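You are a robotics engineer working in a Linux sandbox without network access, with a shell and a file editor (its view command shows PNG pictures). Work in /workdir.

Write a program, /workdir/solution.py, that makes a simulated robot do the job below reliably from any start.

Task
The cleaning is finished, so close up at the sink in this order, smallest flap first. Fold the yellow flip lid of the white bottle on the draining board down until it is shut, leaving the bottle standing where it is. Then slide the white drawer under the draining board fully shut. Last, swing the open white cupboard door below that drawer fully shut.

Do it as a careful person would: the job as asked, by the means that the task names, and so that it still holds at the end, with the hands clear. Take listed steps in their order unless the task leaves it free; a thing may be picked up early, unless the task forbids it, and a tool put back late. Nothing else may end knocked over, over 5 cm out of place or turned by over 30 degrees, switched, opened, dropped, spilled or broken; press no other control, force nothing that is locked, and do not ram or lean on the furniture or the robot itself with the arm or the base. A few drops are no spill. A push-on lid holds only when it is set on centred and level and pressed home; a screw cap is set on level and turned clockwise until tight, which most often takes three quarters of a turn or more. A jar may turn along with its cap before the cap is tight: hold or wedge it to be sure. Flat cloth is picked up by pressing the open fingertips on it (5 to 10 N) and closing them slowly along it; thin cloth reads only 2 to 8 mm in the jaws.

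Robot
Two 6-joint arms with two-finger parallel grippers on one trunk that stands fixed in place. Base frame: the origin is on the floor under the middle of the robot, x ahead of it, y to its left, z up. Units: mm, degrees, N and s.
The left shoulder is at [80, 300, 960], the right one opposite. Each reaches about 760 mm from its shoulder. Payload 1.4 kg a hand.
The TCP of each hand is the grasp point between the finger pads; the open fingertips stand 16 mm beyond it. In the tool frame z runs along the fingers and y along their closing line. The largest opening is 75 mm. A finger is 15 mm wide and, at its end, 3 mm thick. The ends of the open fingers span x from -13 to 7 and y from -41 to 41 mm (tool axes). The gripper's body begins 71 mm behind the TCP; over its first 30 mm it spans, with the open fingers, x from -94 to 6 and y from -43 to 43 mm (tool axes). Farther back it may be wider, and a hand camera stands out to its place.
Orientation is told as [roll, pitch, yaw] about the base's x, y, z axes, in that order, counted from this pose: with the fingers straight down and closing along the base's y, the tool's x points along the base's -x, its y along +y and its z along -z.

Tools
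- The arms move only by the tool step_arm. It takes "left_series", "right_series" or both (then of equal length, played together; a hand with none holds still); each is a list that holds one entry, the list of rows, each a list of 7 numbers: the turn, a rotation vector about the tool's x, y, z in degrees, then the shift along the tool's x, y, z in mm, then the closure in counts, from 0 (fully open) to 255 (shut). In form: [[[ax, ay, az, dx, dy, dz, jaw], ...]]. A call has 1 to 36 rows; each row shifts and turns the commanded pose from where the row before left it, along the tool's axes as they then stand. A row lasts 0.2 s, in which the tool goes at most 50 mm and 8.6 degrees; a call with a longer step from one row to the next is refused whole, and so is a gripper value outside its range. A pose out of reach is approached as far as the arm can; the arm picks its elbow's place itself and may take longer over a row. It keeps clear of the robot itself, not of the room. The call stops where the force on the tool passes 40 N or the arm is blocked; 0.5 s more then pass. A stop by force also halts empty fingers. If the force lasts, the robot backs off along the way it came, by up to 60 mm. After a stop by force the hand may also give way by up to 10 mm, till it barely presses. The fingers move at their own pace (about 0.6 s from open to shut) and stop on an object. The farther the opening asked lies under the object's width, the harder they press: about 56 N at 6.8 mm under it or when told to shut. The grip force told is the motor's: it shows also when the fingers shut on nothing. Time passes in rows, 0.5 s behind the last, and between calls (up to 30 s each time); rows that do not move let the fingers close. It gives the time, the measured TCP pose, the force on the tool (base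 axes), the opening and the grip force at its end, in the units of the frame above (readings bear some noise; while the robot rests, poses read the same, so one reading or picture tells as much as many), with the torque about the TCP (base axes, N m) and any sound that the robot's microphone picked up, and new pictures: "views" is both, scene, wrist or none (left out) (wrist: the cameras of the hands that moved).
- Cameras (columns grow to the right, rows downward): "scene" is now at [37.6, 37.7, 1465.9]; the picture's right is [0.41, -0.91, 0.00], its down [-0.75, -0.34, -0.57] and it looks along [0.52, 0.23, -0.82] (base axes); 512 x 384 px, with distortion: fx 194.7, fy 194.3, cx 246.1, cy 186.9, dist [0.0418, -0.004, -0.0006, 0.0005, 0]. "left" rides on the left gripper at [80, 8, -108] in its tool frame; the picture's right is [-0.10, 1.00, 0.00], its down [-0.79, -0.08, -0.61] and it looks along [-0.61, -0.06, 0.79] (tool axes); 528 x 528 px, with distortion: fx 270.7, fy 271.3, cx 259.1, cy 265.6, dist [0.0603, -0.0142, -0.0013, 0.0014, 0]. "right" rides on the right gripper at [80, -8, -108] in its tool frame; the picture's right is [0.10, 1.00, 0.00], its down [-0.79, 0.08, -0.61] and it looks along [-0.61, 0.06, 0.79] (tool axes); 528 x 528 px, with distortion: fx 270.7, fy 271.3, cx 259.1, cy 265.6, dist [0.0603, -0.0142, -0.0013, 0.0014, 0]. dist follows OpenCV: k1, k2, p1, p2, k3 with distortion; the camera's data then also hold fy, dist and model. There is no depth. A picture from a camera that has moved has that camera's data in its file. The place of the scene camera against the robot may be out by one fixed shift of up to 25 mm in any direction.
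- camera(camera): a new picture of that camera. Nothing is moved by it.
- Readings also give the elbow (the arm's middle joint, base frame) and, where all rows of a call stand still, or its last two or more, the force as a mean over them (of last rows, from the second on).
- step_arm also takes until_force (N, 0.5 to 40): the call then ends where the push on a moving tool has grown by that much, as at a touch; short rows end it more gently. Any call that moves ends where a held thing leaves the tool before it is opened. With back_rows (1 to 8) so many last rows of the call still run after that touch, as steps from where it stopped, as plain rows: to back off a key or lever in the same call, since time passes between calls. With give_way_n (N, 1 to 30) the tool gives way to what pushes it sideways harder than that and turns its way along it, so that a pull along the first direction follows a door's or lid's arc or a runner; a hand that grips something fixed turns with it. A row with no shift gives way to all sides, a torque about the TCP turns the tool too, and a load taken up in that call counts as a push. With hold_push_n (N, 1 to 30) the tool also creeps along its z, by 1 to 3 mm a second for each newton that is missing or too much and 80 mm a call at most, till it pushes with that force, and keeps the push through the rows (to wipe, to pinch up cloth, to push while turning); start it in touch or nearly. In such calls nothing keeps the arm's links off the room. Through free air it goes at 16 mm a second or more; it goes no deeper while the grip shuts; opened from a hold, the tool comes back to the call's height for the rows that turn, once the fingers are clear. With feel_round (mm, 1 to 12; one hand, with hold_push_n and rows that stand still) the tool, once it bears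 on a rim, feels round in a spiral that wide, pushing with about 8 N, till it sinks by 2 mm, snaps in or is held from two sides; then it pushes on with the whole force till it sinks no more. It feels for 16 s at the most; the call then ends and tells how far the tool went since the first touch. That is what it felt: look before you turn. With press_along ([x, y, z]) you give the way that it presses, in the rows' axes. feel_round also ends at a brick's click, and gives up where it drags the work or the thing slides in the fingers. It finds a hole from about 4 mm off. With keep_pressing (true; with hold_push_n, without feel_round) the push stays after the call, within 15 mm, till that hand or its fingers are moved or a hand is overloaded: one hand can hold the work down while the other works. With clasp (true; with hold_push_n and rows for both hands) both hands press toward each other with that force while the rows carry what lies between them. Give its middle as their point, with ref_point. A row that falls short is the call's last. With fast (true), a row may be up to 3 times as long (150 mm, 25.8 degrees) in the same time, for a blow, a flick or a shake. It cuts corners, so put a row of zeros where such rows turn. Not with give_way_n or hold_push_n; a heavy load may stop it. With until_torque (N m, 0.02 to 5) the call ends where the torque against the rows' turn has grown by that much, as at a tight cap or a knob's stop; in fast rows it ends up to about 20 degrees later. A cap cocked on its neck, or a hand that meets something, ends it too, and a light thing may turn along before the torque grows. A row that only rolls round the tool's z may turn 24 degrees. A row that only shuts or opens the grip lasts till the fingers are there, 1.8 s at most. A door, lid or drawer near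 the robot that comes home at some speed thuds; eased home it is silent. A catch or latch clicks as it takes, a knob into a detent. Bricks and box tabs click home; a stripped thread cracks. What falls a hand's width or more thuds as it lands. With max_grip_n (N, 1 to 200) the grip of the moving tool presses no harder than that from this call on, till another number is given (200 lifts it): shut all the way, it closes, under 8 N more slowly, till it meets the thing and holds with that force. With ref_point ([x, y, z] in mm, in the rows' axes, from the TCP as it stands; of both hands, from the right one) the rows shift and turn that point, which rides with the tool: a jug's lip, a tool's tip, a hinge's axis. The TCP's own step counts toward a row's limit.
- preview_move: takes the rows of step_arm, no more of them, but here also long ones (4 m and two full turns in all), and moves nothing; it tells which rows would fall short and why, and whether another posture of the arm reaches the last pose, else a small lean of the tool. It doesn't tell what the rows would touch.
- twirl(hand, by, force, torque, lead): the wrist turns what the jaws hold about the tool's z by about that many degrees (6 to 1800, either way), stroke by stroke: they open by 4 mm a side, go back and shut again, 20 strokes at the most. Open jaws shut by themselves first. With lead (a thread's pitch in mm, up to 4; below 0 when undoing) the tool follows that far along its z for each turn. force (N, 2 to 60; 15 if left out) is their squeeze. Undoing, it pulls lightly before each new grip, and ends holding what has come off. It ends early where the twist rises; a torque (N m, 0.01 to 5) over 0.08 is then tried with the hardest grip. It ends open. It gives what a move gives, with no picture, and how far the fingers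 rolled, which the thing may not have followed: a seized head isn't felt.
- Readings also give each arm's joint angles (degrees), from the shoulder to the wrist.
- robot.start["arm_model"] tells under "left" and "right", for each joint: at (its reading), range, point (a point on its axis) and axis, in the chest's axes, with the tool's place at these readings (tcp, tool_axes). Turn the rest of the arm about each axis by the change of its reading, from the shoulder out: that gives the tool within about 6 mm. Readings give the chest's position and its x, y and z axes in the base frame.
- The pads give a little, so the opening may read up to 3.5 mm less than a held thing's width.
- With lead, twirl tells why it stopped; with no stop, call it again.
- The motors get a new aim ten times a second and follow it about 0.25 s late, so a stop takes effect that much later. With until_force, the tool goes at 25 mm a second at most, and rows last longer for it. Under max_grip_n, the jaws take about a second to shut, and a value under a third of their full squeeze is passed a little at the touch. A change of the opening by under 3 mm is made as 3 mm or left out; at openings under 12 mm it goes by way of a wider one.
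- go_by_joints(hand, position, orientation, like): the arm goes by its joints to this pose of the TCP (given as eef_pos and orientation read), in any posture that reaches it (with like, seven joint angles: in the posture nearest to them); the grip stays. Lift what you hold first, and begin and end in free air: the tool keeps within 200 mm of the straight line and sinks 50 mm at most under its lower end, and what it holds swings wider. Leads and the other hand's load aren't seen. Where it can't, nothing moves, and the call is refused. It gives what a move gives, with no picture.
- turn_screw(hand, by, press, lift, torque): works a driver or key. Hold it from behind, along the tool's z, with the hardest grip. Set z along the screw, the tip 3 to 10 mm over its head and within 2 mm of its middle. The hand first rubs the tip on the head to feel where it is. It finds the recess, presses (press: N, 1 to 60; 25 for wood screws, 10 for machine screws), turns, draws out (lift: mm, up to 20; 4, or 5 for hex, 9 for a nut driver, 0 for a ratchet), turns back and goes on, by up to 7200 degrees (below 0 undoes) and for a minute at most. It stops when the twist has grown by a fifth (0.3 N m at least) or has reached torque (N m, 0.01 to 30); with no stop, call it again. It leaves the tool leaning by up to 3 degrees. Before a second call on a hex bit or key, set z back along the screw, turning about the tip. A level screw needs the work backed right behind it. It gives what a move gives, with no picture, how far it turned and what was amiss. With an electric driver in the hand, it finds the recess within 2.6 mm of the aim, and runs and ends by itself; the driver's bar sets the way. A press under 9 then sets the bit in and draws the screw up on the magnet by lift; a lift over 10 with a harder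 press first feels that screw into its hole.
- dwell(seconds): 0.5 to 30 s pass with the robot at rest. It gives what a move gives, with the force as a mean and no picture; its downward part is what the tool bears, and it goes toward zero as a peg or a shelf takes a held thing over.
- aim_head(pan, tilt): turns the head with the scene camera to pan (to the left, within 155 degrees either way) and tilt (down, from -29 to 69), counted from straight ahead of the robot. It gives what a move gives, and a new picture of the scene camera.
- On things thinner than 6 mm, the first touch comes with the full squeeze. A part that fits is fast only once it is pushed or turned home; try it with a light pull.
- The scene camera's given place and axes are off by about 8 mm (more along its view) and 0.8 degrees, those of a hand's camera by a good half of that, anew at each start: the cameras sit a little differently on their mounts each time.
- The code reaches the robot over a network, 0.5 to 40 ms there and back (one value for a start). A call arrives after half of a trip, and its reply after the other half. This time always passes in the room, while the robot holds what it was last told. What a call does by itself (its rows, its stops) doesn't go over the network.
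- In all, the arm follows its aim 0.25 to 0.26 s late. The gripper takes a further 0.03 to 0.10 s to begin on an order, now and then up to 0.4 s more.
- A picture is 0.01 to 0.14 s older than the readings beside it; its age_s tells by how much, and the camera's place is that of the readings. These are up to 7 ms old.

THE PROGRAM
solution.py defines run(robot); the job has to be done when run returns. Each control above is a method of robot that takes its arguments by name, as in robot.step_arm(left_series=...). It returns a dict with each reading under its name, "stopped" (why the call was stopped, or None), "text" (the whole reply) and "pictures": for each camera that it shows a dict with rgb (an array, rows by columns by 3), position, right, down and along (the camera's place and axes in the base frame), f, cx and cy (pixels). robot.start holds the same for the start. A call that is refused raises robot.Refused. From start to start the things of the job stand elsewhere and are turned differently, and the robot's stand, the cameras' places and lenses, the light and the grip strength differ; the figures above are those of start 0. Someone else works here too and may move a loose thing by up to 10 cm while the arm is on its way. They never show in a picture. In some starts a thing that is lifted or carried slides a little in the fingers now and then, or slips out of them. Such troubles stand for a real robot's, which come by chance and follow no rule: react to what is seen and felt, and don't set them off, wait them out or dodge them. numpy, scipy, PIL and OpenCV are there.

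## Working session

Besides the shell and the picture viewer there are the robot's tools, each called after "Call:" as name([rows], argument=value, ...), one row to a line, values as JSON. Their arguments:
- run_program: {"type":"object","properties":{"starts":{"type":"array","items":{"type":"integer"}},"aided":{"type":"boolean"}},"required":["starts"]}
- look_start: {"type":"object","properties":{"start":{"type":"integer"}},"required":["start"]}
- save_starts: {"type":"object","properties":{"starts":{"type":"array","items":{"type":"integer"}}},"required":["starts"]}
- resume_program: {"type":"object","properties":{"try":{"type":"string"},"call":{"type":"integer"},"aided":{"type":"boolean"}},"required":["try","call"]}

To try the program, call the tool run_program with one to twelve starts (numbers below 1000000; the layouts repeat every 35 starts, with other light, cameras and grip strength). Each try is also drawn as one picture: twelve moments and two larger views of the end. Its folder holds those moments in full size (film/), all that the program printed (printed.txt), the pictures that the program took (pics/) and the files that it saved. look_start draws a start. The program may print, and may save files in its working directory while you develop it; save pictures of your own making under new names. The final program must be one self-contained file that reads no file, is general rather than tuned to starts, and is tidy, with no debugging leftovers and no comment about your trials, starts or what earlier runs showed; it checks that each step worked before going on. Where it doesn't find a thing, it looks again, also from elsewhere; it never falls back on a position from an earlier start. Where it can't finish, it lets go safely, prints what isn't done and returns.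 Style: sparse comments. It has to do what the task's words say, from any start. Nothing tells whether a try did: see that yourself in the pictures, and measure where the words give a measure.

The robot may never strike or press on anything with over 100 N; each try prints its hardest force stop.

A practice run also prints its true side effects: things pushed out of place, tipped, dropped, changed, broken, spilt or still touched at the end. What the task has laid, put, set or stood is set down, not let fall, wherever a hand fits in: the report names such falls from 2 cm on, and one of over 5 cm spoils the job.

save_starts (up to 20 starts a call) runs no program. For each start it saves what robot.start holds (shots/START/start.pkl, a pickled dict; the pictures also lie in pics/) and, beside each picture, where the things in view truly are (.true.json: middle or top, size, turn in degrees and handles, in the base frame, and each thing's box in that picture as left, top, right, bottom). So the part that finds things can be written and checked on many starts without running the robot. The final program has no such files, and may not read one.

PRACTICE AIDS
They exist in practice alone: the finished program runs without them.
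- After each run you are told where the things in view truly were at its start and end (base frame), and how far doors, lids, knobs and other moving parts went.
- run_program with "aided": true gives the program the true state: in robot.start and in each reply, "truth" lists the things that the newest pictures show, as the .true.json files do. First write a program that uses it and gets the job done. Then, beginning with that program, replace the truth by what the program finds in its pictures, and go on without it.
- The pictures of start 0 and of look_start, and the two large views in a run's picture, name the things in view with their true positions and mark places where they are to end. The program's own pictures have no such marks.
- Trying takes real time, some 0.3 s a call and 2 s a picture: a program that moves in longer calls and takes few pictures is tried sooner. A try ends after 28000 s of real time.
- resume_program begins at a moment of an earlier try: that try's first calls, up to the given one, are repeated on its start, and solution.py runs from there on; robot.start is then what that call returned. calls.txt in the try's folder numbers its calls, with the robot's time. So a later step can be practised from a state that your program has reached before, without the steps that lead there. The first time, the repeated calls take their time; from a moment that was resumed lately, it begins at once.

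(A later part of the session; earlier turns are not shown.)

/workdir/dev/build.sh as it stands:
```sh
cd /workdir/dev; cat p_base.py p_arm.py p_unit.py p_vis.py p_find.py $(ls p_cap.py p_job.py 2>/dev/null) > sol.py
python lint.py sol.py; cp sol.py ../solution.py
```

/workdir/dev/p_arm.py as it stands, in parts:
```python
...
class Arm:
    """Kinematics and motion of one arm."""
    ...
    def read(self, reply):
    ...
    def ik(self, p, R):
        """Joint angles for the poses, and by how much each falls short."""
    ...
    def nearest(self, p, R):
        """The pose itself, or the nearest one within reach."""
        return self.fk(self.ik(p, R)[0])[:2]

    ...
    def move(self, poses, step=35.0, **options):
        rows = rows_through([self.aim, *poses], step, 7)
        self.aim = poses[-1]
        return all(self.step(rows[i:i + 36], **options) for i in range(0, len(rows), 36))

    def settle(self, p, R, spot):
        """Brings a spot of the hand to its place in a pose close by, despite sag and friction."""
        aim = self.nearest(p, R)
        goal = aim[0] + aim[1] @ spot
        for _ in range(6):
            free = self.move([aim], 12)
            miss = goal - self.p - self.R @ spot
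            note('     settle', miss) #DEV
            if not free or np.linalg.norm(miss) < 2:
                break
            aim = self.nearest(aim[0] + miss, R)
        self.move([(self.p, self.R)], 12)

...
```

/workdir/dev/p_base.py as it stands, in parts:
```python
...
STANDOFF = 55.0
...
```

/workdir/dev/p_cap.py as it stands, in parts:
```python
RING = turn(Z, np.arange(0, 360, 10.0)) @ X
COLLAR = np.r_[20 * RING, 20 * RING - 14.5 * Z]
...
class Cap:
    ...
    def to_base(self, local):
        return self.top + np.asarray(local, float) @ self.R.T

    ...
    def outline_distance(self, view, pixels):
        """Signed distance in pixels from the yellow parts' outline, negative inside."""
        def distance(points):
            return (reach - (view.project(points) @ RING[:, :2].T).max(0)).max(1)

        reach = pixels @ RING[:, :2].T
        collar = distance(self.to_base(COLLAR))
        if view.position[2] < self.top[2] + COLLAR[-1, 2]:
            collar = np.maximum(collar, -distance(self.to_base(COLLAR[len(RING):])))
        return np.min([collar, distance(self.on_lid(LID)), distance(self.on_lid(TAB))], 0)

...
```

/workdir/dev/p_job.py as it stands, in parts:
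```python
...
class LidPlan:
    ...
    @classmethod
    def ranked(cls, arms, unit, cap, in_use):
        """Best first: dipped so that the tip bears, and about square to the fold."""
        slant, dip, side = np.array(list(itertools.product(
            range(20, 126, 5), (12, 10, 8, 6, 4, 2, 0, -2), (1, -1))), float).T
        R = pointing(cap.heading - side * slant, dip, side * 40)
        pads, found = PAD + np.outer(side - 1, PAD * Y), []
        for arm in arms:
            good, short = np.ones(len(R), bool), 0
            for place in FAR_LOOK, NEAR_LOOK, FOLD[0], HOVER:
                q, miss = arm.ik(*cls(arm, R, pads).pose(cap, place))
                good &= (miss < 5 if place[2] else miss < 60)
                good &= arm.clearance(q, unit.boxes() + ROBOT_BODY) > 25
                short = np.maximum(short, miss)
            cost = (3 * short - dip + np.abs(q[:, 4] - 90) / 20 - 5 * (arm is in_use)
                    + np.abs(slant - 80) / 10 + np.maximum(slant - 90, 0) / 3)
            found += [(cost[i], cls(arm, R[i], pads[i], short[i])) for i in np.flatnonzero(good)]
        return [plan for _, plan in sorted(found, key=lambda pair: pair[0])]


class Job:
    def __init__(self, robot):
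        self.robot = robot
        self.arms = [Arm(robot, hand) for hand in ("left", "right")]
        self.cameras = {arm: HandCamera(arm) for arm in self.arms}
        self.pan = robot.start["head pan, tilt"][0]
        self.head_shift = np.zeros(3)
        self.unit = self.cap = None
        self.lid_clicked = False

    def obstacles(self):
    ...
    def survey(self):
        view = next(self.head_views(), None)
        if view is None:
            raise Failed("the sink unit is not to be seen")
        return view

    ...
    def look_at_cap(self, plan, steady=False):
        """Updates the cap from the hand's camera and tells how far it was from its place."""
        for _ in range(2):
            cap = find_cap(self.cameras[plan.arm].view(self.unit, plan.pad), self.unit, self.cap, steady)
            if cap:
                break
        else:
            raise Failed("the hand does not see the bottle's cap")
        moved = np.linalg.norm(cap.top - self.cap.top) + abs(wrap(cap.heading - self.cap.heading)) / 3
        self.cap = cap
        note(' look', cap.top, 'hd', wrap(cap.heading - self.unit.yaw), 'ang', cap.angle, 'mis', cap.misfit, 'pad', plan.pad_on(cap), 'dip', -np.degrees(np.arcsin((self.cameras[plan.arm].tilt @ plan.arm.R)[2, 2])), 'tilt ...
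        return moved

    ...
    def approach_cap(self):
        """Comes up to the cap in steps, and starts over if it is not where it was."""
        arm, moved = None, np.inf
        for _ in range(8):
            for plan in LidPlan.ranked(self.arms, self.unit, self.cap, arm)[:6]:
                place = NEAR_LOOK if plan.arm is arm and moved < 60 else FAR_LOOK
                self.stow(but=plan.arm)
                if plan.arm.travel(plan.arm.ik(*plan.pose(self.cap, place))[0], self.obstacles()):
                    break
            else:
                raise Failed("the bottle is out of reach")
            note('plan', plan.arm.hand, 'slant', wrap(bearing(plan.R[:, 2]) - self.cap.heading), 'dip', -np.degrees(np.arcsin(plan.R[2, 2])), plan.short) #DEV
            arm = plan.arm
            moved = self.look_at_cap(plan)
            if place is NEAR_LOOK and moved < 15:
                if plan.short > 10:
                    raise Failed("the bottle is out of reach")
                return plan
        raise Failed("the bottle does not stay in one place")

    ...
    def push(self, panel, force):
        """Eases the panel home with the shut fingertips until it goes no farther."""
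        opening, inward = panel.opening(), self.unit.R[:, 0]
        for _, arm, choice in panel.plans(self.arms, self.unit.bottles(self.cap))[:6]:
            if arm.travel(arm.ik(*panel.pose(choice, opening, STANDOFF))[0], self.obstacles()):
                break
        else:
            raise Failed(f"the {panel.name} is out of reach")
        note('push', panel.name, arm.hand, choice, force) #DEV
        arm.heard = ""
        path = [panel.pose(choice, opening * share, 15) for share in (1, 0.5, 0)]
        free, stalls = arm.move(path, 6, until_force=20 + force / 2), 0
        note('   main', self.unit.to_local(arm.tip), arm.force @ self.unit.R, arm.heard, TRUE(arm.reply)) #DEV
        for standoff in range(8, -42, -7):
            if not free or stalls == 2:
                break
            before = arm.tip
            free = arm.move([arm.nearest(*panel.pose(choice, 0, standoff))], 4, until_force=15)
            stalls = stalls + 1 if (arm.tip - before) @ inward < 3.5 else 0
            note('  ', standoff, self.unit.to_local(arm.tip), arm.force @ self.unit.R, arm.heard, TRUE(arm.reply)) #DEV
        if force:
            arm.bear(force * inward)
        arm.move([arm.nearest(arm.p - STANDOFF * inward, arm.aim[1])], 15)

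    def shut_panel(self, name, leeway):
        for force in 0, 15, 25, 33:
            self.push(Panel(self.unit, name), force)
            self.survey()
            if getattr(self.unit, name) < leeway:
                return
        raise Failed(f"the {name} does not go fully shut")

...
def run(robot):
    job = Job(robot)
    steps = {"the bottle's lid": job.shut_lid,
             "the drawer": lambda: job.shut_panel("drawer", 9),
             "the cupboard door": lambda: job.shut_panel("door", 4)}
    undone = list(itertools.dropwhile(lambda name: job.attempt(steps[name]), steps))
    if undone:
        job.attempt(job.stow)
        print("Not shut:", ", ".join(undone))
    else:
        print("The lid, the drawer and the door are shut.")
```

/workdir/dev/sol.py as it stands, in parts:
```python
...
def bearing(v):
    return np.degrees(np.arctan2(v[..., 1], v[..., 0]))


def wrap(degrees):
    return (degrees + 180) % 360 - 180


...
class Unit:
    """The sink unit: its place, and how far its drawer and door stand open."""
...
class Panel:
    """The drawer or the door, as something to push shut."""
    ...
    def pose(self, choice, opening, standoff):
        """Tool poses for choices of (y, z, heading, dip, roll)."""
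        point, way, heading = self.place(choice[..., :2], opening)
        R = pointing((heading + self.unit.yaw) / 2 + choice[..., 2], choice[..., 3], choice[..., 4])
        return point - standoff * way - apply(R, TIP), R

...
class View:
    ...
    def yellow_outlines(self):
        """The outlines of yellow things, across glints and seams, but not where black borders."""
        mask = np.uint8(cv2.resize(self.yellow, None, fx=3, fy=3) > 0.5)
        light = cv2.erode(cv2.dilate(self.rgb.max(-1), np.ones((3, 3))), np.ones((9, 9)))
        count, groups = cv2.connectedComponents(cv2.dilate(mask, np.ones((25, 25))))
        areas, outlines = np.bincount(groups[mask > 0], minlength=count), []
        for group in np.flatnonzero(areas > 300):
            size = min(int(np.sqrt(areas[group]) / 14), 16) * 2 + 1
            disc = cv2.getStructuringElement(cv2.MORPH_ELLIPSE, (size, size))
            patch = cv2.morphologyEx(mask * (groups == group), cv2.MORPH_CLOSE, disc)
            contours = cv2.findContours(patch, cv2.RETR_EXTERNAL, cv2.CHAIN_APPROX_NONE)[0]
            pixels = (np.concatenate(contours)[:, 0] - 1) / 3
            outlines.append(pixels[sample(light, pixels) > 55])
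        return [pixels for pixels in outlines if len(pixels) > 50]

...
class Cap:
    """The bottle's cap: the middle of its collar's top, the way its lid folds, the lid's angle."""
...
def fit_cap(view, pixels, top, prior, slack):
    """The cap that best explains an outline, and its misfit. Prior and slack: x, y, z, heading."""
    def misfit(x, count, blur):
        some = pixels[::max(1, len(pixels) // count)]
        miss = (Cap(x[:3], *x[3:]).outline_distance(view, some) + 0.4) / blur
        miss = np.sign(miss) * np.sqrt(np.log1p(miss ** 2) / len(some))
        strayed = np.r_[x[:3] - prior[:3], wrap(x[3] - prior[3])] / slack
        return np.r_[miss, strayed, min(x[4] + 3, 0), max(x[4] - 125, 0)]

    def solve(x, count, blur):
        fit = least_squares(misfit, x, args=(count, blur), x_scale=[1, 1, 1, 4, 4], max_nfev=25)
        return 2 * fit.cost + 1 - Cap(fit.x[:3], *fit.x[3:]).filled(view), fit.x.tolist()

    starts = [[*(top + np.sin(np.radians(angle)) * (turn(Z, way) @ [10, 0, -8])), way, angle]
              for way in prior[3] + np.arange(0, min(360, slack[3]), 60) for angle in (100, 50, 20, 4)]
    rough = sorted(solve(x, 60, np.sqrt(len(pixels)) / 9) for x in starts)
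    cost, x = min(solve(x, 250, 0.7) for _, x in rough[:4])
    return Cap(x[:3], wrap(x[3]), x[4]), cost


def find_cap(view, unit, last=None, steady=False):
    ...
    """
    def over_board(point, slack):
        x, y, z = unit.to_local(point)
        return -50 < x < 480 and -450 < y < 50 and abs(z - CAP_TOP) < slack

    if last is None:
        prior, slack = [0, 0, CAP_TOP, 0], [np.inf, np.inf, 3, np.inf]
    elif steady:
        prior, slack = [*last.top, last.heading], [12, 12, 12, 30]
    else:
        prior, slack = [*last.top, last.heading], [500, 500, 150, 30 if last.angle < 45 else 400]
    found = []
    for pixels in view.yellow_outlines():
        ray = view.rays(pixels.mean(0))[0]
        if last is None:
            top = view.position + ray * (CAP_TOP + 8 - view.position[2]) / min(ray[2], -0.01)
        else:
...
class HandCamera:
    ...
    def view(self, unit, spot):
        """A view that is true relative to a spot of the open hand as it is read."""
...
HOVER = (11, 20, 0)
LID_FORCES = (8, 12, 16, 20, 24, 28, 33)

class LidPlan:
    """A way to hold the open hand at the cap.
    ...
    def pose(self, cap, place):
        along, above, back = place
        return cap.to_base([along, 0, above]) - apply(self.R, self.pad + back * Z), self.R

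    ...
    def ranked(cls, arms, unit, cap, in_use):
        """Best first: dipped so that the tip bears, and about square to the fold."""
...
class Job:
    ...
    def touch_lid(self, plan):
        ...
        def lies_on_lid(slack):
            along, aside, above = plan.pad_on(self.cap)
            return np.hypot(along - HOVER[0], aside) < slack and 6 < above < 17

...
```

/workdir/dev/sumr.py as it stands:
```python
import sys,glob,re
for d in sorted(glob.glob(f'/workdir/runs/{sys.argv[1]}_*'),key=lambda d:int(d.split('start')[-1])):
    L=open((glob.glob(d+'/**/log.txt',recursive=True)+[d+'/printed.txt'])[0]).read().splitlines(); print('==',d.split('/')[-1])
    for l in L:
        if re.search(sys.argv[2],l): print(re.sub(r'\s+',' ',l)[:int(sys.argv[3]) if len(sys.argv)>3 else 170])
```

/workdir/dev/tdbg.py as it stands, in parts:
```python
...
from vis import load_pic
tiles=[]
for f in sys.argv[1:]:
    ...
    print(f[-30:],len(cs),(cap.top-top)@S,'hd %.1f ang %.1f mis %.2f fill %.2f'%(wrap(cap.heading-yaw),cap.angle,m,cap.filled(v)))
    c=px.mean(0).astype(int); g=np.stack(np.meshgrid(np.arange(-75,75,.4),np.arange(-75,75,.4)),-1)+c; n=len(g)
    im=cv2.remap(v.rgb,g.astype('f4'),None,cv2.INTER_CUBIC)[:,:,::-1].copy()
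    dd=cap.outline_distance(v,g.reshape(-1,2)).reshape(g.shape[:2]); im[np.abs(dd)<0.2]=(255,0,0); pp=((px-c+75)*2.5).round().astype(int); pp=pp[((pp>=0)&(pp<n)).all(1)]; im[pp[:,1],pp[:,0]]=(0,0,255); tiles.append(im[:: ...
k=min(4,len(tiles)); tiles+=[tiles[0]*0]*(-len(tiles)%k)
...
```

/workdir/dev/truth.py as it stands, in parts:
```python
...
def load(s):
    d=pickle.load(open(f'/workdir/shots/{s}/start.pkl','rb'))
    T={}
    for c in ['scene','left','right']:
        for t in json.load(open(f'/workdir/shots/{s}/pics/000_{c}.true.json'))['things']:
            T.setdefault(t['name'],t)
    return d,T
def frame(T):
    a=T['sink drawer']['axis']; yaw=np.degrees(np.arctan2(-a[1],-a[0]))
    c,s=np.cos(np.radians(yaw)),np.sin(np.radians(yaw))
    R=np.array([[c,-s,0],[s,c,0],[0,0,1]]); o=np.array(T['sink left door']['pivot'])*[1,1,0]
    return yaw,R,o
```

```bash
cd /workdir/dev; python - <<'E'
import re
def sub(f,a,b):
    s=open(f).read(); assert s.count(a)==1,(f,a,s.count(a)); open(f,'w').write(s.replace(a,b))
sub('p_vis.py','''"""The outlines of yellow things, across glints and seams, but not where black borders."""''','''"""The outlines of yellow things, across glints and seams, but not where they are cut off."""''')
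sub('p_vis.py','''        light = cv2.erode(cv2.dilate(self.rgb.max(-1), np.ones((3, 3))), np.ones((9, 9)))
''','''        light = cv2.dilate(self.rgb.max(-1), np.ones((3, 3)))
        light = cv2.erode(light, np.ones((9, 9)), borderValue=0)
''')
sub('p_cap.py','''    cost, x = min(solve(x, 250, 0.7) for _, x in rough[:4])''','''    blur = max(0.7, 0.4 * view.focus[0] / np.linalg.norm(top - view.position))
    cost, x = min(solve(x, 250, blur) for _, x in rough[:4])''')
sub('p_cap.py','[12, 12, 12, 30]','[12, 12, 12, 15]')
sub('p_arm.py','np.linalg.norm(miss) < 2:','np.linalg.norm(miss / [2, 2, 5]) < 1:')
sub('p_job.py','LID_FORCES = (8, 12, 16, 20, 24, 28, 33)','LID_FORCES = (8, 12, 16, 20, 24, 28, 33, 38)')
sub('p_job.py','6 < above < 17','6 < above < 19')
E
sh build.sh; cat > tplan.py <<'E'
from sol import *; import truth
class Rb: pass
for s in range(35):
    d,T=truth.load(s); yaw,S,o=truth.frame(T); r=Rb(); r.start=d
    top=np.array(T['cream cleaner flip lid']['pivot'])+S@[0,20,-2]; unit=Unit(o,yaw,60,20)
    arms=[Arm(r,h) for h in ('left','right')]; cap=Cap(top,yaw+90,100)
    P=LidPlan.ranked(arms,unit,cap,None); out=[]; seen=set()
    for p in P:
        if p.arm.hand in seen: continue
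        seen.add(p.arm.hand); q=p.arm.ik(*p.pose(cap,HOVER))[0]
        out.append('%s sl %.0f dip %.0f short %.0f q3 %.0f q4 %.0f q5 %.0f'%(p.arm.hand[0],wrap(bearing(p.R[:,2])-cap.heading),-np.degrees(np.arcsin(p.R[2,2])),p.short,*q[2:5]))
    print(s,'%.0f'%yaw,' | '.join(out))
E
OMP_NUM_THREADS=1 python tplan.py; OMP_NUM_THREADS=1 python tfit.py 'runs/020_start38' v
```

```text
0 45 l sl -95 dip 12 short 0 q3 113 q4 -8 q5 142 | r sl -95 dip 2 short 45 q3 24 q4 7 q5 106
1 -45 r sl -75 dip 12 short 0 q3 40 q4 19 q5 147 | l sl -90 dip 10 short 0 q3 27 q4 11 q5 76
2 -0 l sl -85 dip 12 short 0 q3 52 q4 3 q5 107
3 45 l sl -80 dip 12 short 0 q3 102 q4 -8 q5 139
4 45 l sl -80 dip 12 short 0 q3 70 q4 4 q5 143
5 45 l sl -80 dip 12 short 0 q3 78 q4 -2 q5 137
6 -45 r sl -75 dip 12 short 0 q3 38 q4 20 q5 146 | l sl -90 dip 6 short 0 q3 27 q4 4 q5 76
7 45 l sl -80 dip 12 short 0 q3 107 q4 -9 q5 139
8 45 l sl -80 dip 12 short 0 q3 115 q4 -12 q5 133
9 -0 l sl -85 dip 12 short 0 q3 59 q4 0 q5 113
10 -45 r sl -55 dip 8 short 0 q3 29 q4 8 q5 118
11 45 l sl -80 dip 12 short 0 q3 120 q4 -11 q5 137
12 -0 l sl -95 dip 12 short 0 q3 44 q4 5 q5 94
13 -0 l sl -95 dip 12 short 0 q3 63 q4 -2 q5 111 | r sl -80 dip 8 short 0 q3 26 q4 9 q5 113
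14 45 l sl -80 dip 12 short 0 q3 119 q4 -10 q5 139
15 -0 l sl -80 dip 12 short 0 q3 67 q4 -1 q5 126 | r sl -80 dip 4 short 0 q3 27 q4 2 q5 119
16 45 l sl -80 dip 12 short 0 q3 89 q4 -4 q5 140
17 -0 l sl -95 dip 12 short 0 q3 59 q4 -0 q5 109 | r sl -80 dip 2 short 25 q3 24 q4 2 q5 114
18 45 l sl -80 dip 12 short 0 q3 78 q4 2 q5 145
19 -45 r sl -75 dip 12 short 0 q3 39 q4 19 q5 147 | l sl -85 dip 8 short 0 q3 27 q4 8 q5 82
20 -0 l sl -80 dip 12 short 0 q3 71 q4 -3 q5 125 | r sl -75 dip 4 short 0 q3 29 q4 1 q5 114
21 45 l sl -80 dip 12 short 0 q3 75 q4 -1 q5 136
22 45 l sl -85 dip 12 short 0 q3 90 q4 -3 q5 142
23 -0 r sl -80 dip 12 short 0 q3 44 q4 6 q5 105 | l sl -115 dip 8 short 0 q3 58 q4 -7 q5 93
24 -45 r sl -60 dip 8 short 0 q3 28 q4 8 q5 119
25 -0 l sl -90 dip 12 short 0 q3 47 q4 4 q5 100
26 -0 r sl -80 dip 12 short 0 q3 69 q4 -3 q5 118 | l sl -80 dip 12 short 0 q3 77 q4 -3 q5 134
27 -45 l sl -85 dip 10 short 0 q3 29 q4 10 q5 82 | r sl -75 dip 12 short 0 q3 40 q4 19 q5 147
28 -0 l sl -80 dip 12 short 0 q3 49 q4 4 q5 113
29 -0 l sl -80 dip 12 short 0 q3 70 q4 -2 q5 126 | r sl -75 dip 6 short 0 q3 28 q4 5 q5 113
30 45 l sl -80 dip 12 short 0 q3 114 q4 -12 q5 133
31 45 l sl -80 dip 12 short 0 q3 71 q4 4 q5 143
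32 -0 l sl -90 dip 12 short 0 q3 56 q4 1 q5 106
33 45 l sl -80 dip 12 short 0 q3 71 q4 4 q5 143
34 -0 l sl -90 dip 12 short 0 q3 56 q4 1 q5 106
020_start38/pics/011_left.png 273 0.8s [ 2.7  3.2 -5.4 61.2 99.6  0.9]
020_start38/pics/014_left.png 190 1.0s [ 6.7  4.9 -5.9 89.7 99.8  1.4]
020_start38/pics/024_left.png 117 1.0s [ -0.4   7.1  -6.8  89.8 100.5   1.6]
020_start38/pics/025_left.png 117 1.0s [ -0.2   7.1  -6.7  90.  100.4   1.7]
020_start38/pics/040_left.png 272 0.8s [ 2.4  3.4 -5.4 61.5 98.8  0.9]
020_start38/pics/043_left.png 193 1.0s [  8.3   4.8  -5.   89.8 100.5   1.5]
020_start38/pics/048_left.png 114 1.1s [ 17.1   4.3  -2.7  75.1 106.2   2.1]
020_start38/pics/050_left.png 114 1.9s [ 17.1   4.4  -2.6  74.7 107.2   1.8] [ 17.1   4.4  -2.6  74.8 107.1   1.8] [ 4.8  6.  -5.4 90.6 99.8  1.4]
020_start38/pics/064_left.png 271 0.9s [ 2.8  3.  -5.1 61.7 99.8  0.8]
020_start38/pics/067_left.png 192 0.9s [ 4.9  4.9 -5.9 90.6 99.9  1.3]
020_start38/pics/075_left.png 117 1.8s [ 24.8   3.2   0.4  75.2 107.3   2.3]
020_start38/pics/076_left.png 117 1.9s [ -0.    7.1  -6.7  90.2 101.    1.8]
1 of 12
```

```bash
cd /workdir/dev; python - <<'E'
def sub(f,a,b):
    s=open(f).read(); assert s.count(a)==1,(f,a,s.count(a)); open(f,'w').write(s.replace(a,b))
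sub('p_cap.py','''    cost, x = min(solve(x, 250, blur) for _, x in rough[:4])''','''    cost, x = min(solve(x, 250, blur) for _, x in rough[:3])
    for twist in -20, 20, wrap(prior[3] - x[3]):  # a mirrored heading gives nearly the same outline
        cost, x = min((cost, x), solve([*(x[:3] + np.zeros(3)), x[3] + twist, x[4]], 250, blur))''')
E
sh build.sh; OMP_NUM_THREADS=1 python tfit.py 'runs/020_start38' v;  OMP_NUM_THREADS=1 sed -i 's/np.arange(-75,75,.4)/np.arange(-W,W,W\/187)/g; s/(px-c+75)\*2.5/(px-c+W)*187\/W/; s/^tiles=\[\]/tiles=[]; import os; W=int(os.environ.get("W",75))/' tdbg.py; W=130 python tdbg.py ../runs/020_start38/pics/{024,048,050,075}_left.png
```

```text
020_start38/pics/011_left.png 273 1.1s [ 2.7  3.2 -5.4 61.2 99.6  0.9]
020_start38/pics/014_left.png 190 1.2s [ 6.7  4.9 -5.9 89.7 99.8  1.4]
020_start38/pics/024_left.png 117 1.3s [ -0.4   7.1  -6.8  89.8 100.5   1.6]
020_start38/pics/025_left.png 117 1.3s [ -0.2   7.1  -6.7  90.  100.4   1.7]
020_start38/pics/040_left.png 272 1.0s [ 3.4  3.3 -5.6 91.3 97.2  0.9]
020_start38/pics/043_left.png 193 1.2s [  8.2   4.8  -5.   89.8 100.5   1.5]
020_start38/pics/048_left.png 114 1.3s [ 4.9  6.  -5.6 90.3 99.9  1.8]
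020_start38/pics/050_left.png 114 2.2s [ 14.6   4.6  -3.   93.4 102.3   1.7]
020_start38/pics/064_left.png 271 1.0s [ 3.8  3.  -5.3 91.1 97.9  0.8]
020_start38/pics/067_left.png 192 1.1s [ 4.9  4.9 -5.9 90.6 99.9  1.3]
020_start38/pics/075_left.png 117 2.1s [ 24.8   3.2   0.4  75.2 107.3   2.3]
020_start38/pics/076_left.png 117 2.2s [ -0.1   7.1  -6.7  90.2 101.    1.8]
0 of 12
/020_start38/pics/024_left.png 1 [-0.4  7.1 -6.8] hd 89.8 ang 100.5 mis 1.55 fill 0.89
/020_start38/pics/048_left.png 1 [ 4.9  6.  -5.6] hd 90.3 ang 99.9 mis 1.75 fill 0.81
/020_start38/pics/050_left.png 2 [14.6  4.6 -3. ] hd 93.4 ang 102.3 mis 1.64 fill 0.94
/020_start38/pics/075_left.png 2 [24.8  3.2  0.4] hd 75.1 ang 107.2 mis 2.17 fill 0.93
```

View /workdir/v/a.png

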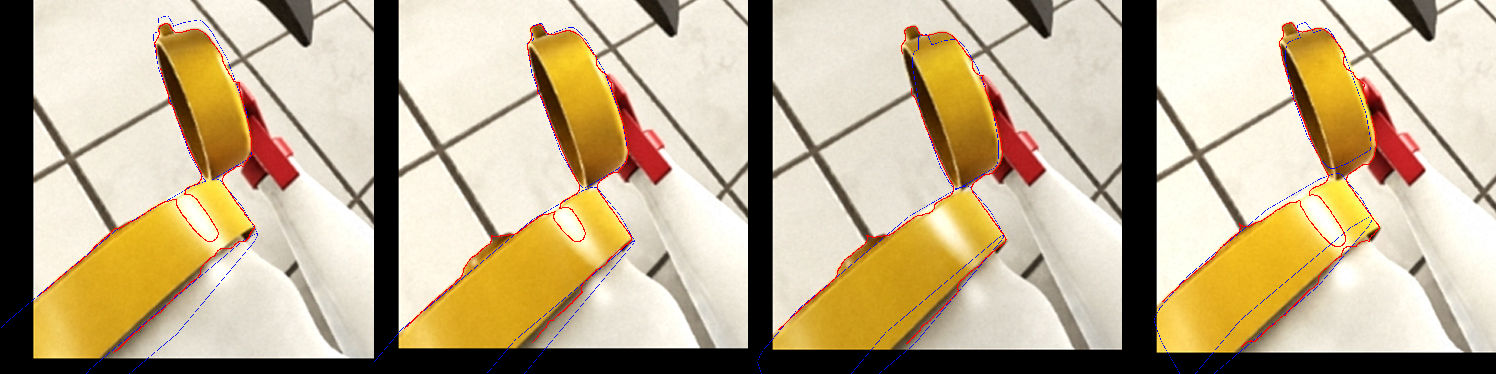

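```bash
cd /workdir/dev; python - <<'E'
def sub(f,a,b):
    s=open(f).read(); assert s.count(a)==1,(f,a,s.count(a)); open(f,'w').write(s.replace(a,b))
sub('p_cap.py','''-distance(self.to_base(COLLAR[len(RING):])))''','''-distance(self.to_base(COLLAR + COLLAR[-1] * Z)))''')
sub('p_cap.py','''solve([*(x[:3] + np.zeros(3)), x[3] + twist, x[4]], 250, blur)''','''solve([*x[:3], x[3] + twist, x[4]], 250, blur)''')
E
sh build.sh; sed -i 's/Pool(4)/Pool(2)/' tfit.py; export OMP_NUM_THREADS=1; python tfit.py 'runs/020_start38' v; time python tfit.py 'runs/0(19|20)_start(10|24|8|36|37|41|47|48)/' v > /tmp/fit.txt; tail -1 /tmp/fit.txt; cut -c1-150 /tmp/fit.txt | sed 's/pics.//; s/\.png//'
```

```text
020_start38/pics/011_left.png 273 1.0s [ 2.7  3.2 -5.4 61.2 99.6  0.9]
020_start38/pics/014_left.png 190 1.1s [ 6.7  4.9 -5.9 89.7 99.8  1.4]
020_start38/pics/024_left.png 117 1.2s [ -0.4   7.1  -6.8  89.8 100.5   1.6]
020_start38/pics/025_left.png 117 1.2s [ -0.2   7.1  -6.7  90.  100.4   1.7]
020_start38/pics/040_left.png 272 0.9s [ 3.4  3.3 -5.6 91.3 97.2  0.9]
020_start38/pics/043_left.png 193 1.0s [  8.2   4.8  -5.   89.8 100.5   1.5]
020_start38/pics/048_left.png 114 1.2s [ 4.9  6.  -5.6 90.3 99.9  1.8]
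020_start38/pics/050_left.png 114 2.0s [ 4.8  6.  -5.4 90.6 99.8  1.5]
020_start38/pics/064_left.png 271 0.9s [ 3.8  3.  -5.3 91.1 97.9  0.8]
020_start38/pics/067_left.png 192 0.9s [ 4.9  4.9 -5.9 90.6 99.9  1.3]
020_start38/pics/075_left.png 117 2.0s [  4.8   6.2  -5.6  89.9 100.3   1.9]
020_start38/pics/076_left.png 117 2.1s [ -0.1   7.1  -6.7  90.2 101.    1.8]
0 of 12
0 of 64
019_start10/011_right 306 1.0s [ 14.1   6.2   0.4  87.8 100.2   0.6]
019_start10/015_right 200 1.0s [10.   3.8  1.3 89.5 99.9  0.2]
019_start10/018_right 220 1.0s [11.1  4.   1.6 89.4 99.6  0.2]
019_start10/024_right 174 1.1s [  9.1   4.6   1.6  89.5 100.    0.4]
019_start10/027_right 135 1.1s [ 6.6  3.5  1.8 90.5 25.   0.7]
019_start10/038_right 138 1.2s [  5.9   1.8  -0.8 111.8   7.2   0.5]
019_start10/042_right 138 1.1s [ 7.9  1.2 -0.9 90.   7.5  0.6]
019_start10/046_right 138 1.1s [ 6.   1.5 -1.2 90.5  7.5  0.5]
019_start10/050_right 138 1.2s [ 7.   2.   0.3 90.4  6.3  0.7]
019_start10/055_right 135 1.0s [ 3.4  0.9 -1.9 90.9  7.3  0.6]
019_start10/064_right 138 1.1s [ 7.1  2.9 -0.6 91.4  7.2  0.6]
019_start10/071_right 249 0.9s [ 6.8  2.5  0.9 87.6 -0.5  0.3]
019_start24/011_right 270 0.9s [ 9.7  4.3 -6.4 89.7 99.1  0.3]
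019_start24/014_right 210 1.0s [11.5  4.2 -5.9 89.7 99.5  0.3]
019_start24/019_right 169 1.0s [11.2  4.1 -5.4 89.8 99.   0.4]
019_start24/022_right 131 1.2s [ 7.1  5.6 -6.4 92.6 32.8  1. ]
019_start24/032_right 138 1.1s [ 9.3  6.2 -6.8 89.3  8.3  0.7]
019_start24/040_right 138 1.2s [10.3  5.8 -7.1 88.1  9.   0.9]
019_start24/047_right 254 1.1s [ 8.3  3.3 -5.6 90.9  0.   0.2]
019_start8/011_left 293 0.8s [  4.8  -1.2   5.3  92.7 101.3   0.7]
019_start8/014_left 194 0.9s [ 4.1  0.8  4.1 89.4 99.8  0.7]
019_start8/019_left 155 0.9s [  3.7   1.    4.3  89.2 100.2   0.7]
019_start8/022_left 140 1.2s [ 3.4  0.5  4.  93.   5.6  0.8]
019_start8/029_left 141 1.1s [ 3.4  0.2  3.8 92.6  5.4  0.7]
019_start8/032_left 140 1.1s [ 3.8  0.4  3.8 92.7  5.1  0.7]
019_start8/036_left 140 1.1s [ 3.6 -0.2  3.7 92.9  5.   0.6]
019_start8/039_left 140 1.1s [ 2.9 -0.3  3.9 91.8  4.9  0.6]
019_start8/043_left 140 1.2s [ 3.3 -0.   3.7 92.2  5.4  0.7]
019_start8/049_left 260 1.0s [ 4.7 -0.4  5.3 88.4 -0.5  1.3]
020_start36/012_right 286 0.8s [  6.    3.2  -8.6  88.9 100.1   0.4]
020_start36/015_right 195 1.0s [ 2.7  5.  -9.6 89.7 99.9  0.5]
020_start36/020_right 157 1.0s [ 2.8  5.8 -9.  89.4 99.9  0.5]
020_start36/023_right 134 1.3s [-0.4  7.3 -8.8 93.  28.6  0.9]
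020_start36/032_right 141 1.1s [-0.8  6.5 -9.8 90.8  7.   0.6]
020_start36/036_right 141 1.1s [-0.6  7.1 -9.8 90.6  7.   0.6]
020_start36/039_right 140 1.1s [ 0.   8.1 -9.6 90.6  6.7  0.7]
020_start36/046_right 258 1.1s [-0.3  2.7 -7.8 88.5  0.3  0.4]
020_start37/011_left 277 0.9s [  3.1  -6.3  -2.5  90.4 100.3   0.5]
020_start37/014_left 192 1.0s [ 2.6 -4.3 -1.5 89.1 99.9  0.8]
020_start37/019_left 150 1.1s [  1.8  -4.1  -0.2  89.  100.1   0.8]
020_start37/022_left 141 1.2s [-0.3 -3.5 -0.3 95.4  4.1  0.8]
020_start37/033_left 145 1.2s [  1.   -6.2  -0.8 102.4   4.6   0.8]
020_start37/045_left 144 1.2s [ 0.9 -5.  -0.7 95.4  4.6  0.7]
020_start37/051_left 262 1.0s [-1.7 -6.9 -1.1 56.1 -1.   0.2]
020_start41/011_left 313 1.0s [  2.1 -11.2   2.4  89.7  99.8   0.5]
020_start41/014_left 193 1.0s [  3.4 -14.1   3.5  89.3  99.9   0.5]
020_start41/020_left 148 1.1s [  2.9 -14.5   4.2  89.4  99.8   0.5]
020_start41/023_left 139 1.2s [  1.4 -12.4   3.5  87.5  29.7   0.5]
020_start41/035_left 144 1.3s [  2.7 -14.2   3.7  96.4   3.8   0.6]
020_start41/041_left 262 1.1s [  1.9 -11.4   1.5  84.8  -0.1   0.5]
020_start47/011_left 294 1.0s [11.3  3.4  4.3 92.  99.3  0.6]
020_start47/014_left 194 1.1s [11.4  3.8  3.7 92.  99.2  1.1]
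020_start47/024_left 116 1.3s [ 9.9  2.5  4.9 90.5 99.3  0.9]
020_start47/027_left 140 1.2s [ 9.3  5.6  5.5 87.6  5.3  0.5]
020_start47/038_left 149 1.1s [ 8.   4.7  4.4 91.3  3.9  0.5]
020_start47/044_left 269 1.0s [11.1  1.3  4.9 79.2  0.1  0.2]
020_start48/011_left 270 1.0s [  7.2  -3.7  -9.6  63.8 100.7   0.5]
020_start48/014_left 196 1.0s [ 9.6 -4.3 -9.6 90.7 99.5  0.8]
020_start48/019_left 120 1.3s [ 8.  -4.7 -9.4 90.1 99.5  1. ]
020_start48/022_left 137 1.2s [ 8.2 -3.6 -9.5 86.6  5.5  0.6]
020_start48/033_left 145 1.3s [  6.7  -5.8 -10.   79.4   5.2   0.5]
020_start48/037_left 144 1.2s [  6.7  -6.  -10.   79.6   5.1   0.6]
020_start48/040_left 144 1.2s [  7.3  -5.1 -10.   77.1   5.2   0.6]
020_start48/047_left 262 1.0s [  6.6  -5.4 -10.   88.3   0.1   0.3]
0 of 64
real	1m47.503s
user	3m31.958s
sys	0m0.748s
```

```bash
cd /workdir; python dev/sumr.py '0[12][089]' '^unit' 120 | awk '/==/{if(l)print n,l; n=$2; next}{l=$0}END{print n,l}'
```

```text
019_start8 unit (array([262. , 493.4]), 45.3, -3.0, 1.75) [186, 70, 65, 52]
010_start8 unit (array([262. , 493.4]), 45.3, -3.0, 1.75) [186, 70, 65, 52]
018_start10 unit (array([740.9, 81.3]), -45.1, 61.5, 20.75) [172, 47, 68, 57]
019_start10 unit (array([744.7, 63.7]), -45.1, -1.5, 1.0) [173, 52, 71, 50]
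018_start23 unit (array([582.1, 167.6]), 0.5, -3.0, 0.75) [192, 71, 67, 53]
018_start24 unit (array([831.5, 54.5]), -45.4, 60.0, 20.75) [182, 57, 66, 58]
019_start24 unit (array([823.1, 59.6]), -45.3, 0.0, 0.5) [177, 62, 65, 50]
020_start36 unit (array([757.7, 50.7]), -44.8, 3.0, 0.25) [161, 43, 66, 52]
020_start37 unit (array([675.4, 363.6]), 0.2, -4.5, 3.75) [172, 62, 59, 52]
020_start38 unit (array([369.5, 475.2]), 45.1, 63.0, 20.5) [190, 68, 68, 53]
020_start39 unit (array([362.9, 378.2]), 44.9, -4.5, 2.0) [186, 72, 60, 53]
020_start40 unit (array([349.8, 454.4]), 44.3, -1.5, 2.0) [194, 72, 68, 54]
020_start41 unit (array([740.1, 59.2]), -44.8, -1.5, 1.75) [177, 54, 71, 53]
020_start42 unit (array([291.5, 461. ]), 45.3, -4.5, 0.75) [192, 73, 68, 51]
020_start44 unit (array([525.7, 315.7]), -0.5, 0.0, 3.5) [194, 77, 64, 53]
020_start46 unit (array([292.3, 459.4]), 45.4, 0.0, 2.5) [179, 68, 61, 50]
020_start47 unit (array([681.7, 366.2]), -0.2, -3.0, 3.75) [179, 59, 68, 52]
020_start48 unit (array([533.6, 215.9]), -0.3, -3.0, 1.25) [198, 77, 69, 52]
020_start49 unit (array([311.9, 467.9]), 45.0, 0.0, 1.0) [170, 57, 61, 51]
```

```bash
cd /workdir; python dev/sumr.py '020' '^push|main|^ +-?[0-9]+ \[' 130 | sed -n '/start36/,/start38/p'
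```

```text
== 020_start36
push drawer left [-65. 760. 0. 0. 0.] 0
 main [-15.6 -64.2 769.6] [-5.5 -1.1 3.3] thud [-0.0, 0.1, 20.0, [713.0, -76.0, 962.0]]
 8 [ -9.9 -63.3 767.7] [-8.8 -3.4 4.7] thud [-0.0, -0.0, 20.0, [713.0, -76.0, 962.0]]
 1 [-11.2 -62.4 766.6] [-0.6 0.4 -0.4] thud [-0.0, 0.0, 20.0, [713.0, -76.0, 962.0]]
push door right [-290. 630. 30. 20. -40.] 0
 main [ -12.3 -288.6 632.5] [-2.3 0.7 3.4] click [-0.0, 0.0, -0.0, [713.0, -76.0, 962.0]]
 8 [ -12. -286.9 631.1] [-4.5 -1.8 3.1] click [-0.0, 0.0, -0.0, [713.0, -76.0, 962.0]]
 1 [ -11.6 -284.8 629.7] [-6.6 0.5 0.7] click [-0.0, 0.0, -0.0, [713.0, -76.0, 962.0]]
== 020_start37
push drawer left [-335. 780. -15. 10. 80.] 0
 main [ -16.4 -333.2 786.7] [-3.9 2.7 2.1] thud [-0.0, 0.3, 20.0, [756.0, 250.0, 962.0]]
 8 [ -9.9 -335.5 787.4] [-5.1 2.9 3.4] thud [-0.0, 0.3, 20.0, [756.0, 250.0, 962.0]]
 1 [ -5.3 -336.4 786.8] [-11.4 4.3 5.5] thud [-0.0, -0.0, 20.0, [756.0, 250.0, 962.0]]
 -6 [ -5.2 -335.7 787.7] [-1.1 0.1 0.2] thud [-0.0, -0.0, 20.0, [756.0, 250.0, 962.0]]
push door left [-170. 600. -15. 30. 80.] 0
 main [ -10.7 -170. 608.6] [-3.8 1.8 4.8] click [-0.0, -0.0, 0.0, [756.0, 250.0, 962.0]]
 8 [ -4.5 -170. 607.8] [-6.3 1.5 6.9] click [-0.0, -0.0, -0.0, [756.0, 250.0, 962.0]]
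 1 [ -3.9 -170.7 602.2] [-10.9 1.5 8.5] click [-0.0, -0.0, -0.0, [756.0, 250.0, 962.0]]
 -6 [ -4. -171.2 598.8] [0.2 0.8 0.9] click [-0.0, -0.0, 0.0, [756.0, 250.0, 962.0]]
== 020_start38
```

```bash
cd /workdir; python dev/sumr.py '0[12]*' '^push|main|^ +-?[0-9]+ \[' 200 | awk '/==/{if(l)print n,l; n=$2; l=""; next} /^push/{l=l" | "$2":"$NF; next} {s="-"; if(match($0,/\] [a-z ]+ \[/)) s=substr($0,RSTART+2,RLENGTH-4); l=l" "s}END{print n,l}' | tail -50
```

```text
017_start0  | drawer:44.95 thud | door:43.94 click click click
011_start8  -
019_start8  | drawer:0 thud thud thud thud thud | door:0 click click click click
014_start8  | drawer:45.26 - - - thud thud thud thud thud | door:29.67 - - - - click click click click
012_start8  -
019_start10  | drawer:0 - thud thud thud | door:0 click click click
011_start12  -
017_start23  | drawer:44.54 thud thud thud | door:34.51 click click
018_start23  | drawer:0 - thud thud thud thud | door:0 click click click click
019_start24  | drawer:0 - thud thud thud thud | door:0 click click click click
011_start24  -
020_start36  | drawer:0 thud thud thud | door:0 click click click
020_start37  | drawer:0 thud thud thud thud | door:0 click click click click
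020_start39  | drawer:0 thud thud thud thud | door:0 click click click click click
020_start40  | drawer:0 thud thud thud thud thud | door:0 click click click click click
020_start41  | drawer:0 - thud thud thud | door:0 click click click click
020_start42  | drawer:0 thud thud thud thud | door:0 click click click click
020_start44  | drawer:0 - - - thud thud thud thud | door:0 - click click click click click
020_start46  | drawer:0 thud thud thud thud | door:0 click click click click
020_start47  | drawer:0 thud thud thud thud | door:0 click click click click
020_start48  | drawer:0 thud thud thud | door:0 - click click click click
020_start49  | drawer:0 thud thud thud | door:0 click click click
```

```bash
cd /workdir/dev; python - <<'E'
def sub(f,a,b):
    s=open(f).read(); assert s.count(a)==1,(f,a,s.count(a)); open(f,'w').write(s.replace(a,b))
sub('p_job.py','''        moved = np.linalg.norm(cap.top - self.cap.top) + abs(wrap(cap.heading - self.cap.heading)) / 3
        self.cap = cap
''','''        turned = abs(wrap(cap.heading - self.cap.heading) * np.sin(np.radians(cap.angle)))
        moved, self.cap = np.hypot(np.linalg.norm(cap.top - self.cap.top), turned), cap
''')
sub('p_job.py','''    def ranked(cls, arms, unit, cap, in_use):
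        """Best first: dipped so that the tip bears, and about square to the fold."""''','''    def ranked(cls, arms, unit, cap, best_slant, in_use):
        """Best first: dipped so that the tip bears, across the fold, and not at full stretch."""''')
sub('p_job.py','''            cost = (3 * short - dip + np.abs(q[:, 4] - 90) / 20 - 5 * (arm is in_use)
                    + np.abs(slant - 80) / 10 + np.maximum(slant - 90, 0) / 3)''','''            cost = (3 * short - dip + np.abs(slant - best_slant) / 10 + np.maximum(slant - 90, 0) / 3
                    + np.maximum(36 - q[:, 2], 0) / 4 + np.abs(q[:, 4] - 90) / 20 - 3 * (arm is in_use))''')
sub('p_job.py','''        arm, moved = None, np.inf
''','''        arm, moved, slant = None, np.inf, next(self.slants)
''')
sub('p_job.py','self.cap, arm)[:6]','self.cap, slant, arm)[:6]')
sub('p_job.py','''        self.lid_clicked = False
''','''        self.slants = itertools.cycle((80, 65, 90))
        self.lid_clicked = False
''')
sub('p_job.py','''        """Eases the panel home with the shut fingertips until it goes no farther."""''','''        """Eases the panel home with the shut fingertips, and returns what was heard."""''')
sub('p_job.py','''        arm.move([arm.nearest(arm.p - STANDOFF * inward, arm.aim[1])], 15)
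''','''        arm.move([arm.nearest(arm.p - STANDOFF * inward, arm.aim[1])], 15)
        return arm.heard
''')
sub('p_job.py','''            self.push(Panel(self.unit, name), force)
            self.survey()
            if getattr(self.unit, name) < leeway:''','''            heard = self.push(Panel(self.unit, name), force)
            self.survey()
            if getattr(self.unit, name) < leeway and (heard or force):''')
sub('p_job.py','job.shut_panel("door", 4)','job.shut_panel("door", 7)')
E
sh build.sh; sed -i 's/cap,None); out/cap,80,None); out/' tplan.py; OMP_NUM_THREADS=1 python tplan.py | grep -E '^(1|6|10|19|23|24|27) '; grep -n "heard" /workdir/runs/020_start36/calls.txt | head -3
```

```text
1 -45 r sl -75 dip 12 short 0 q3 40 q4 19 q5 147 | l sl -85 dip 8 short 0 q3 32 q4 5 q5 82
6 -45 r sl -75 dip 12 short 0 q3 38 q4 20 q5 146 | l sl -90 dip 6 short 0 q3 27 q4 4 q5 76
10 -45 r sl -50 dip 8 short 0 q3 31 q4 6 q5 112
19 -45 r sl -75 dip 12 short 0 q3 39 q4 19 q5 147 | l sl -90 dip 8 short 0 q3 30 q4 6 q5 76
23 -0 r sl -80 dip 12 short 0 q3 44 q4 6 q5 105 | l sl -115 dip 8 short 0 q3 58 q4 -7 q5 93
24 -45 r sl -55 dip 8 short 0 q3 31 q4 6 q5 112
27 -45 r sl -75 dip 12 short 0 q3 40 q4 19 q5 147 | l sl -85 dip 10 short 0 q3 29 q4 10 q5 82
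```

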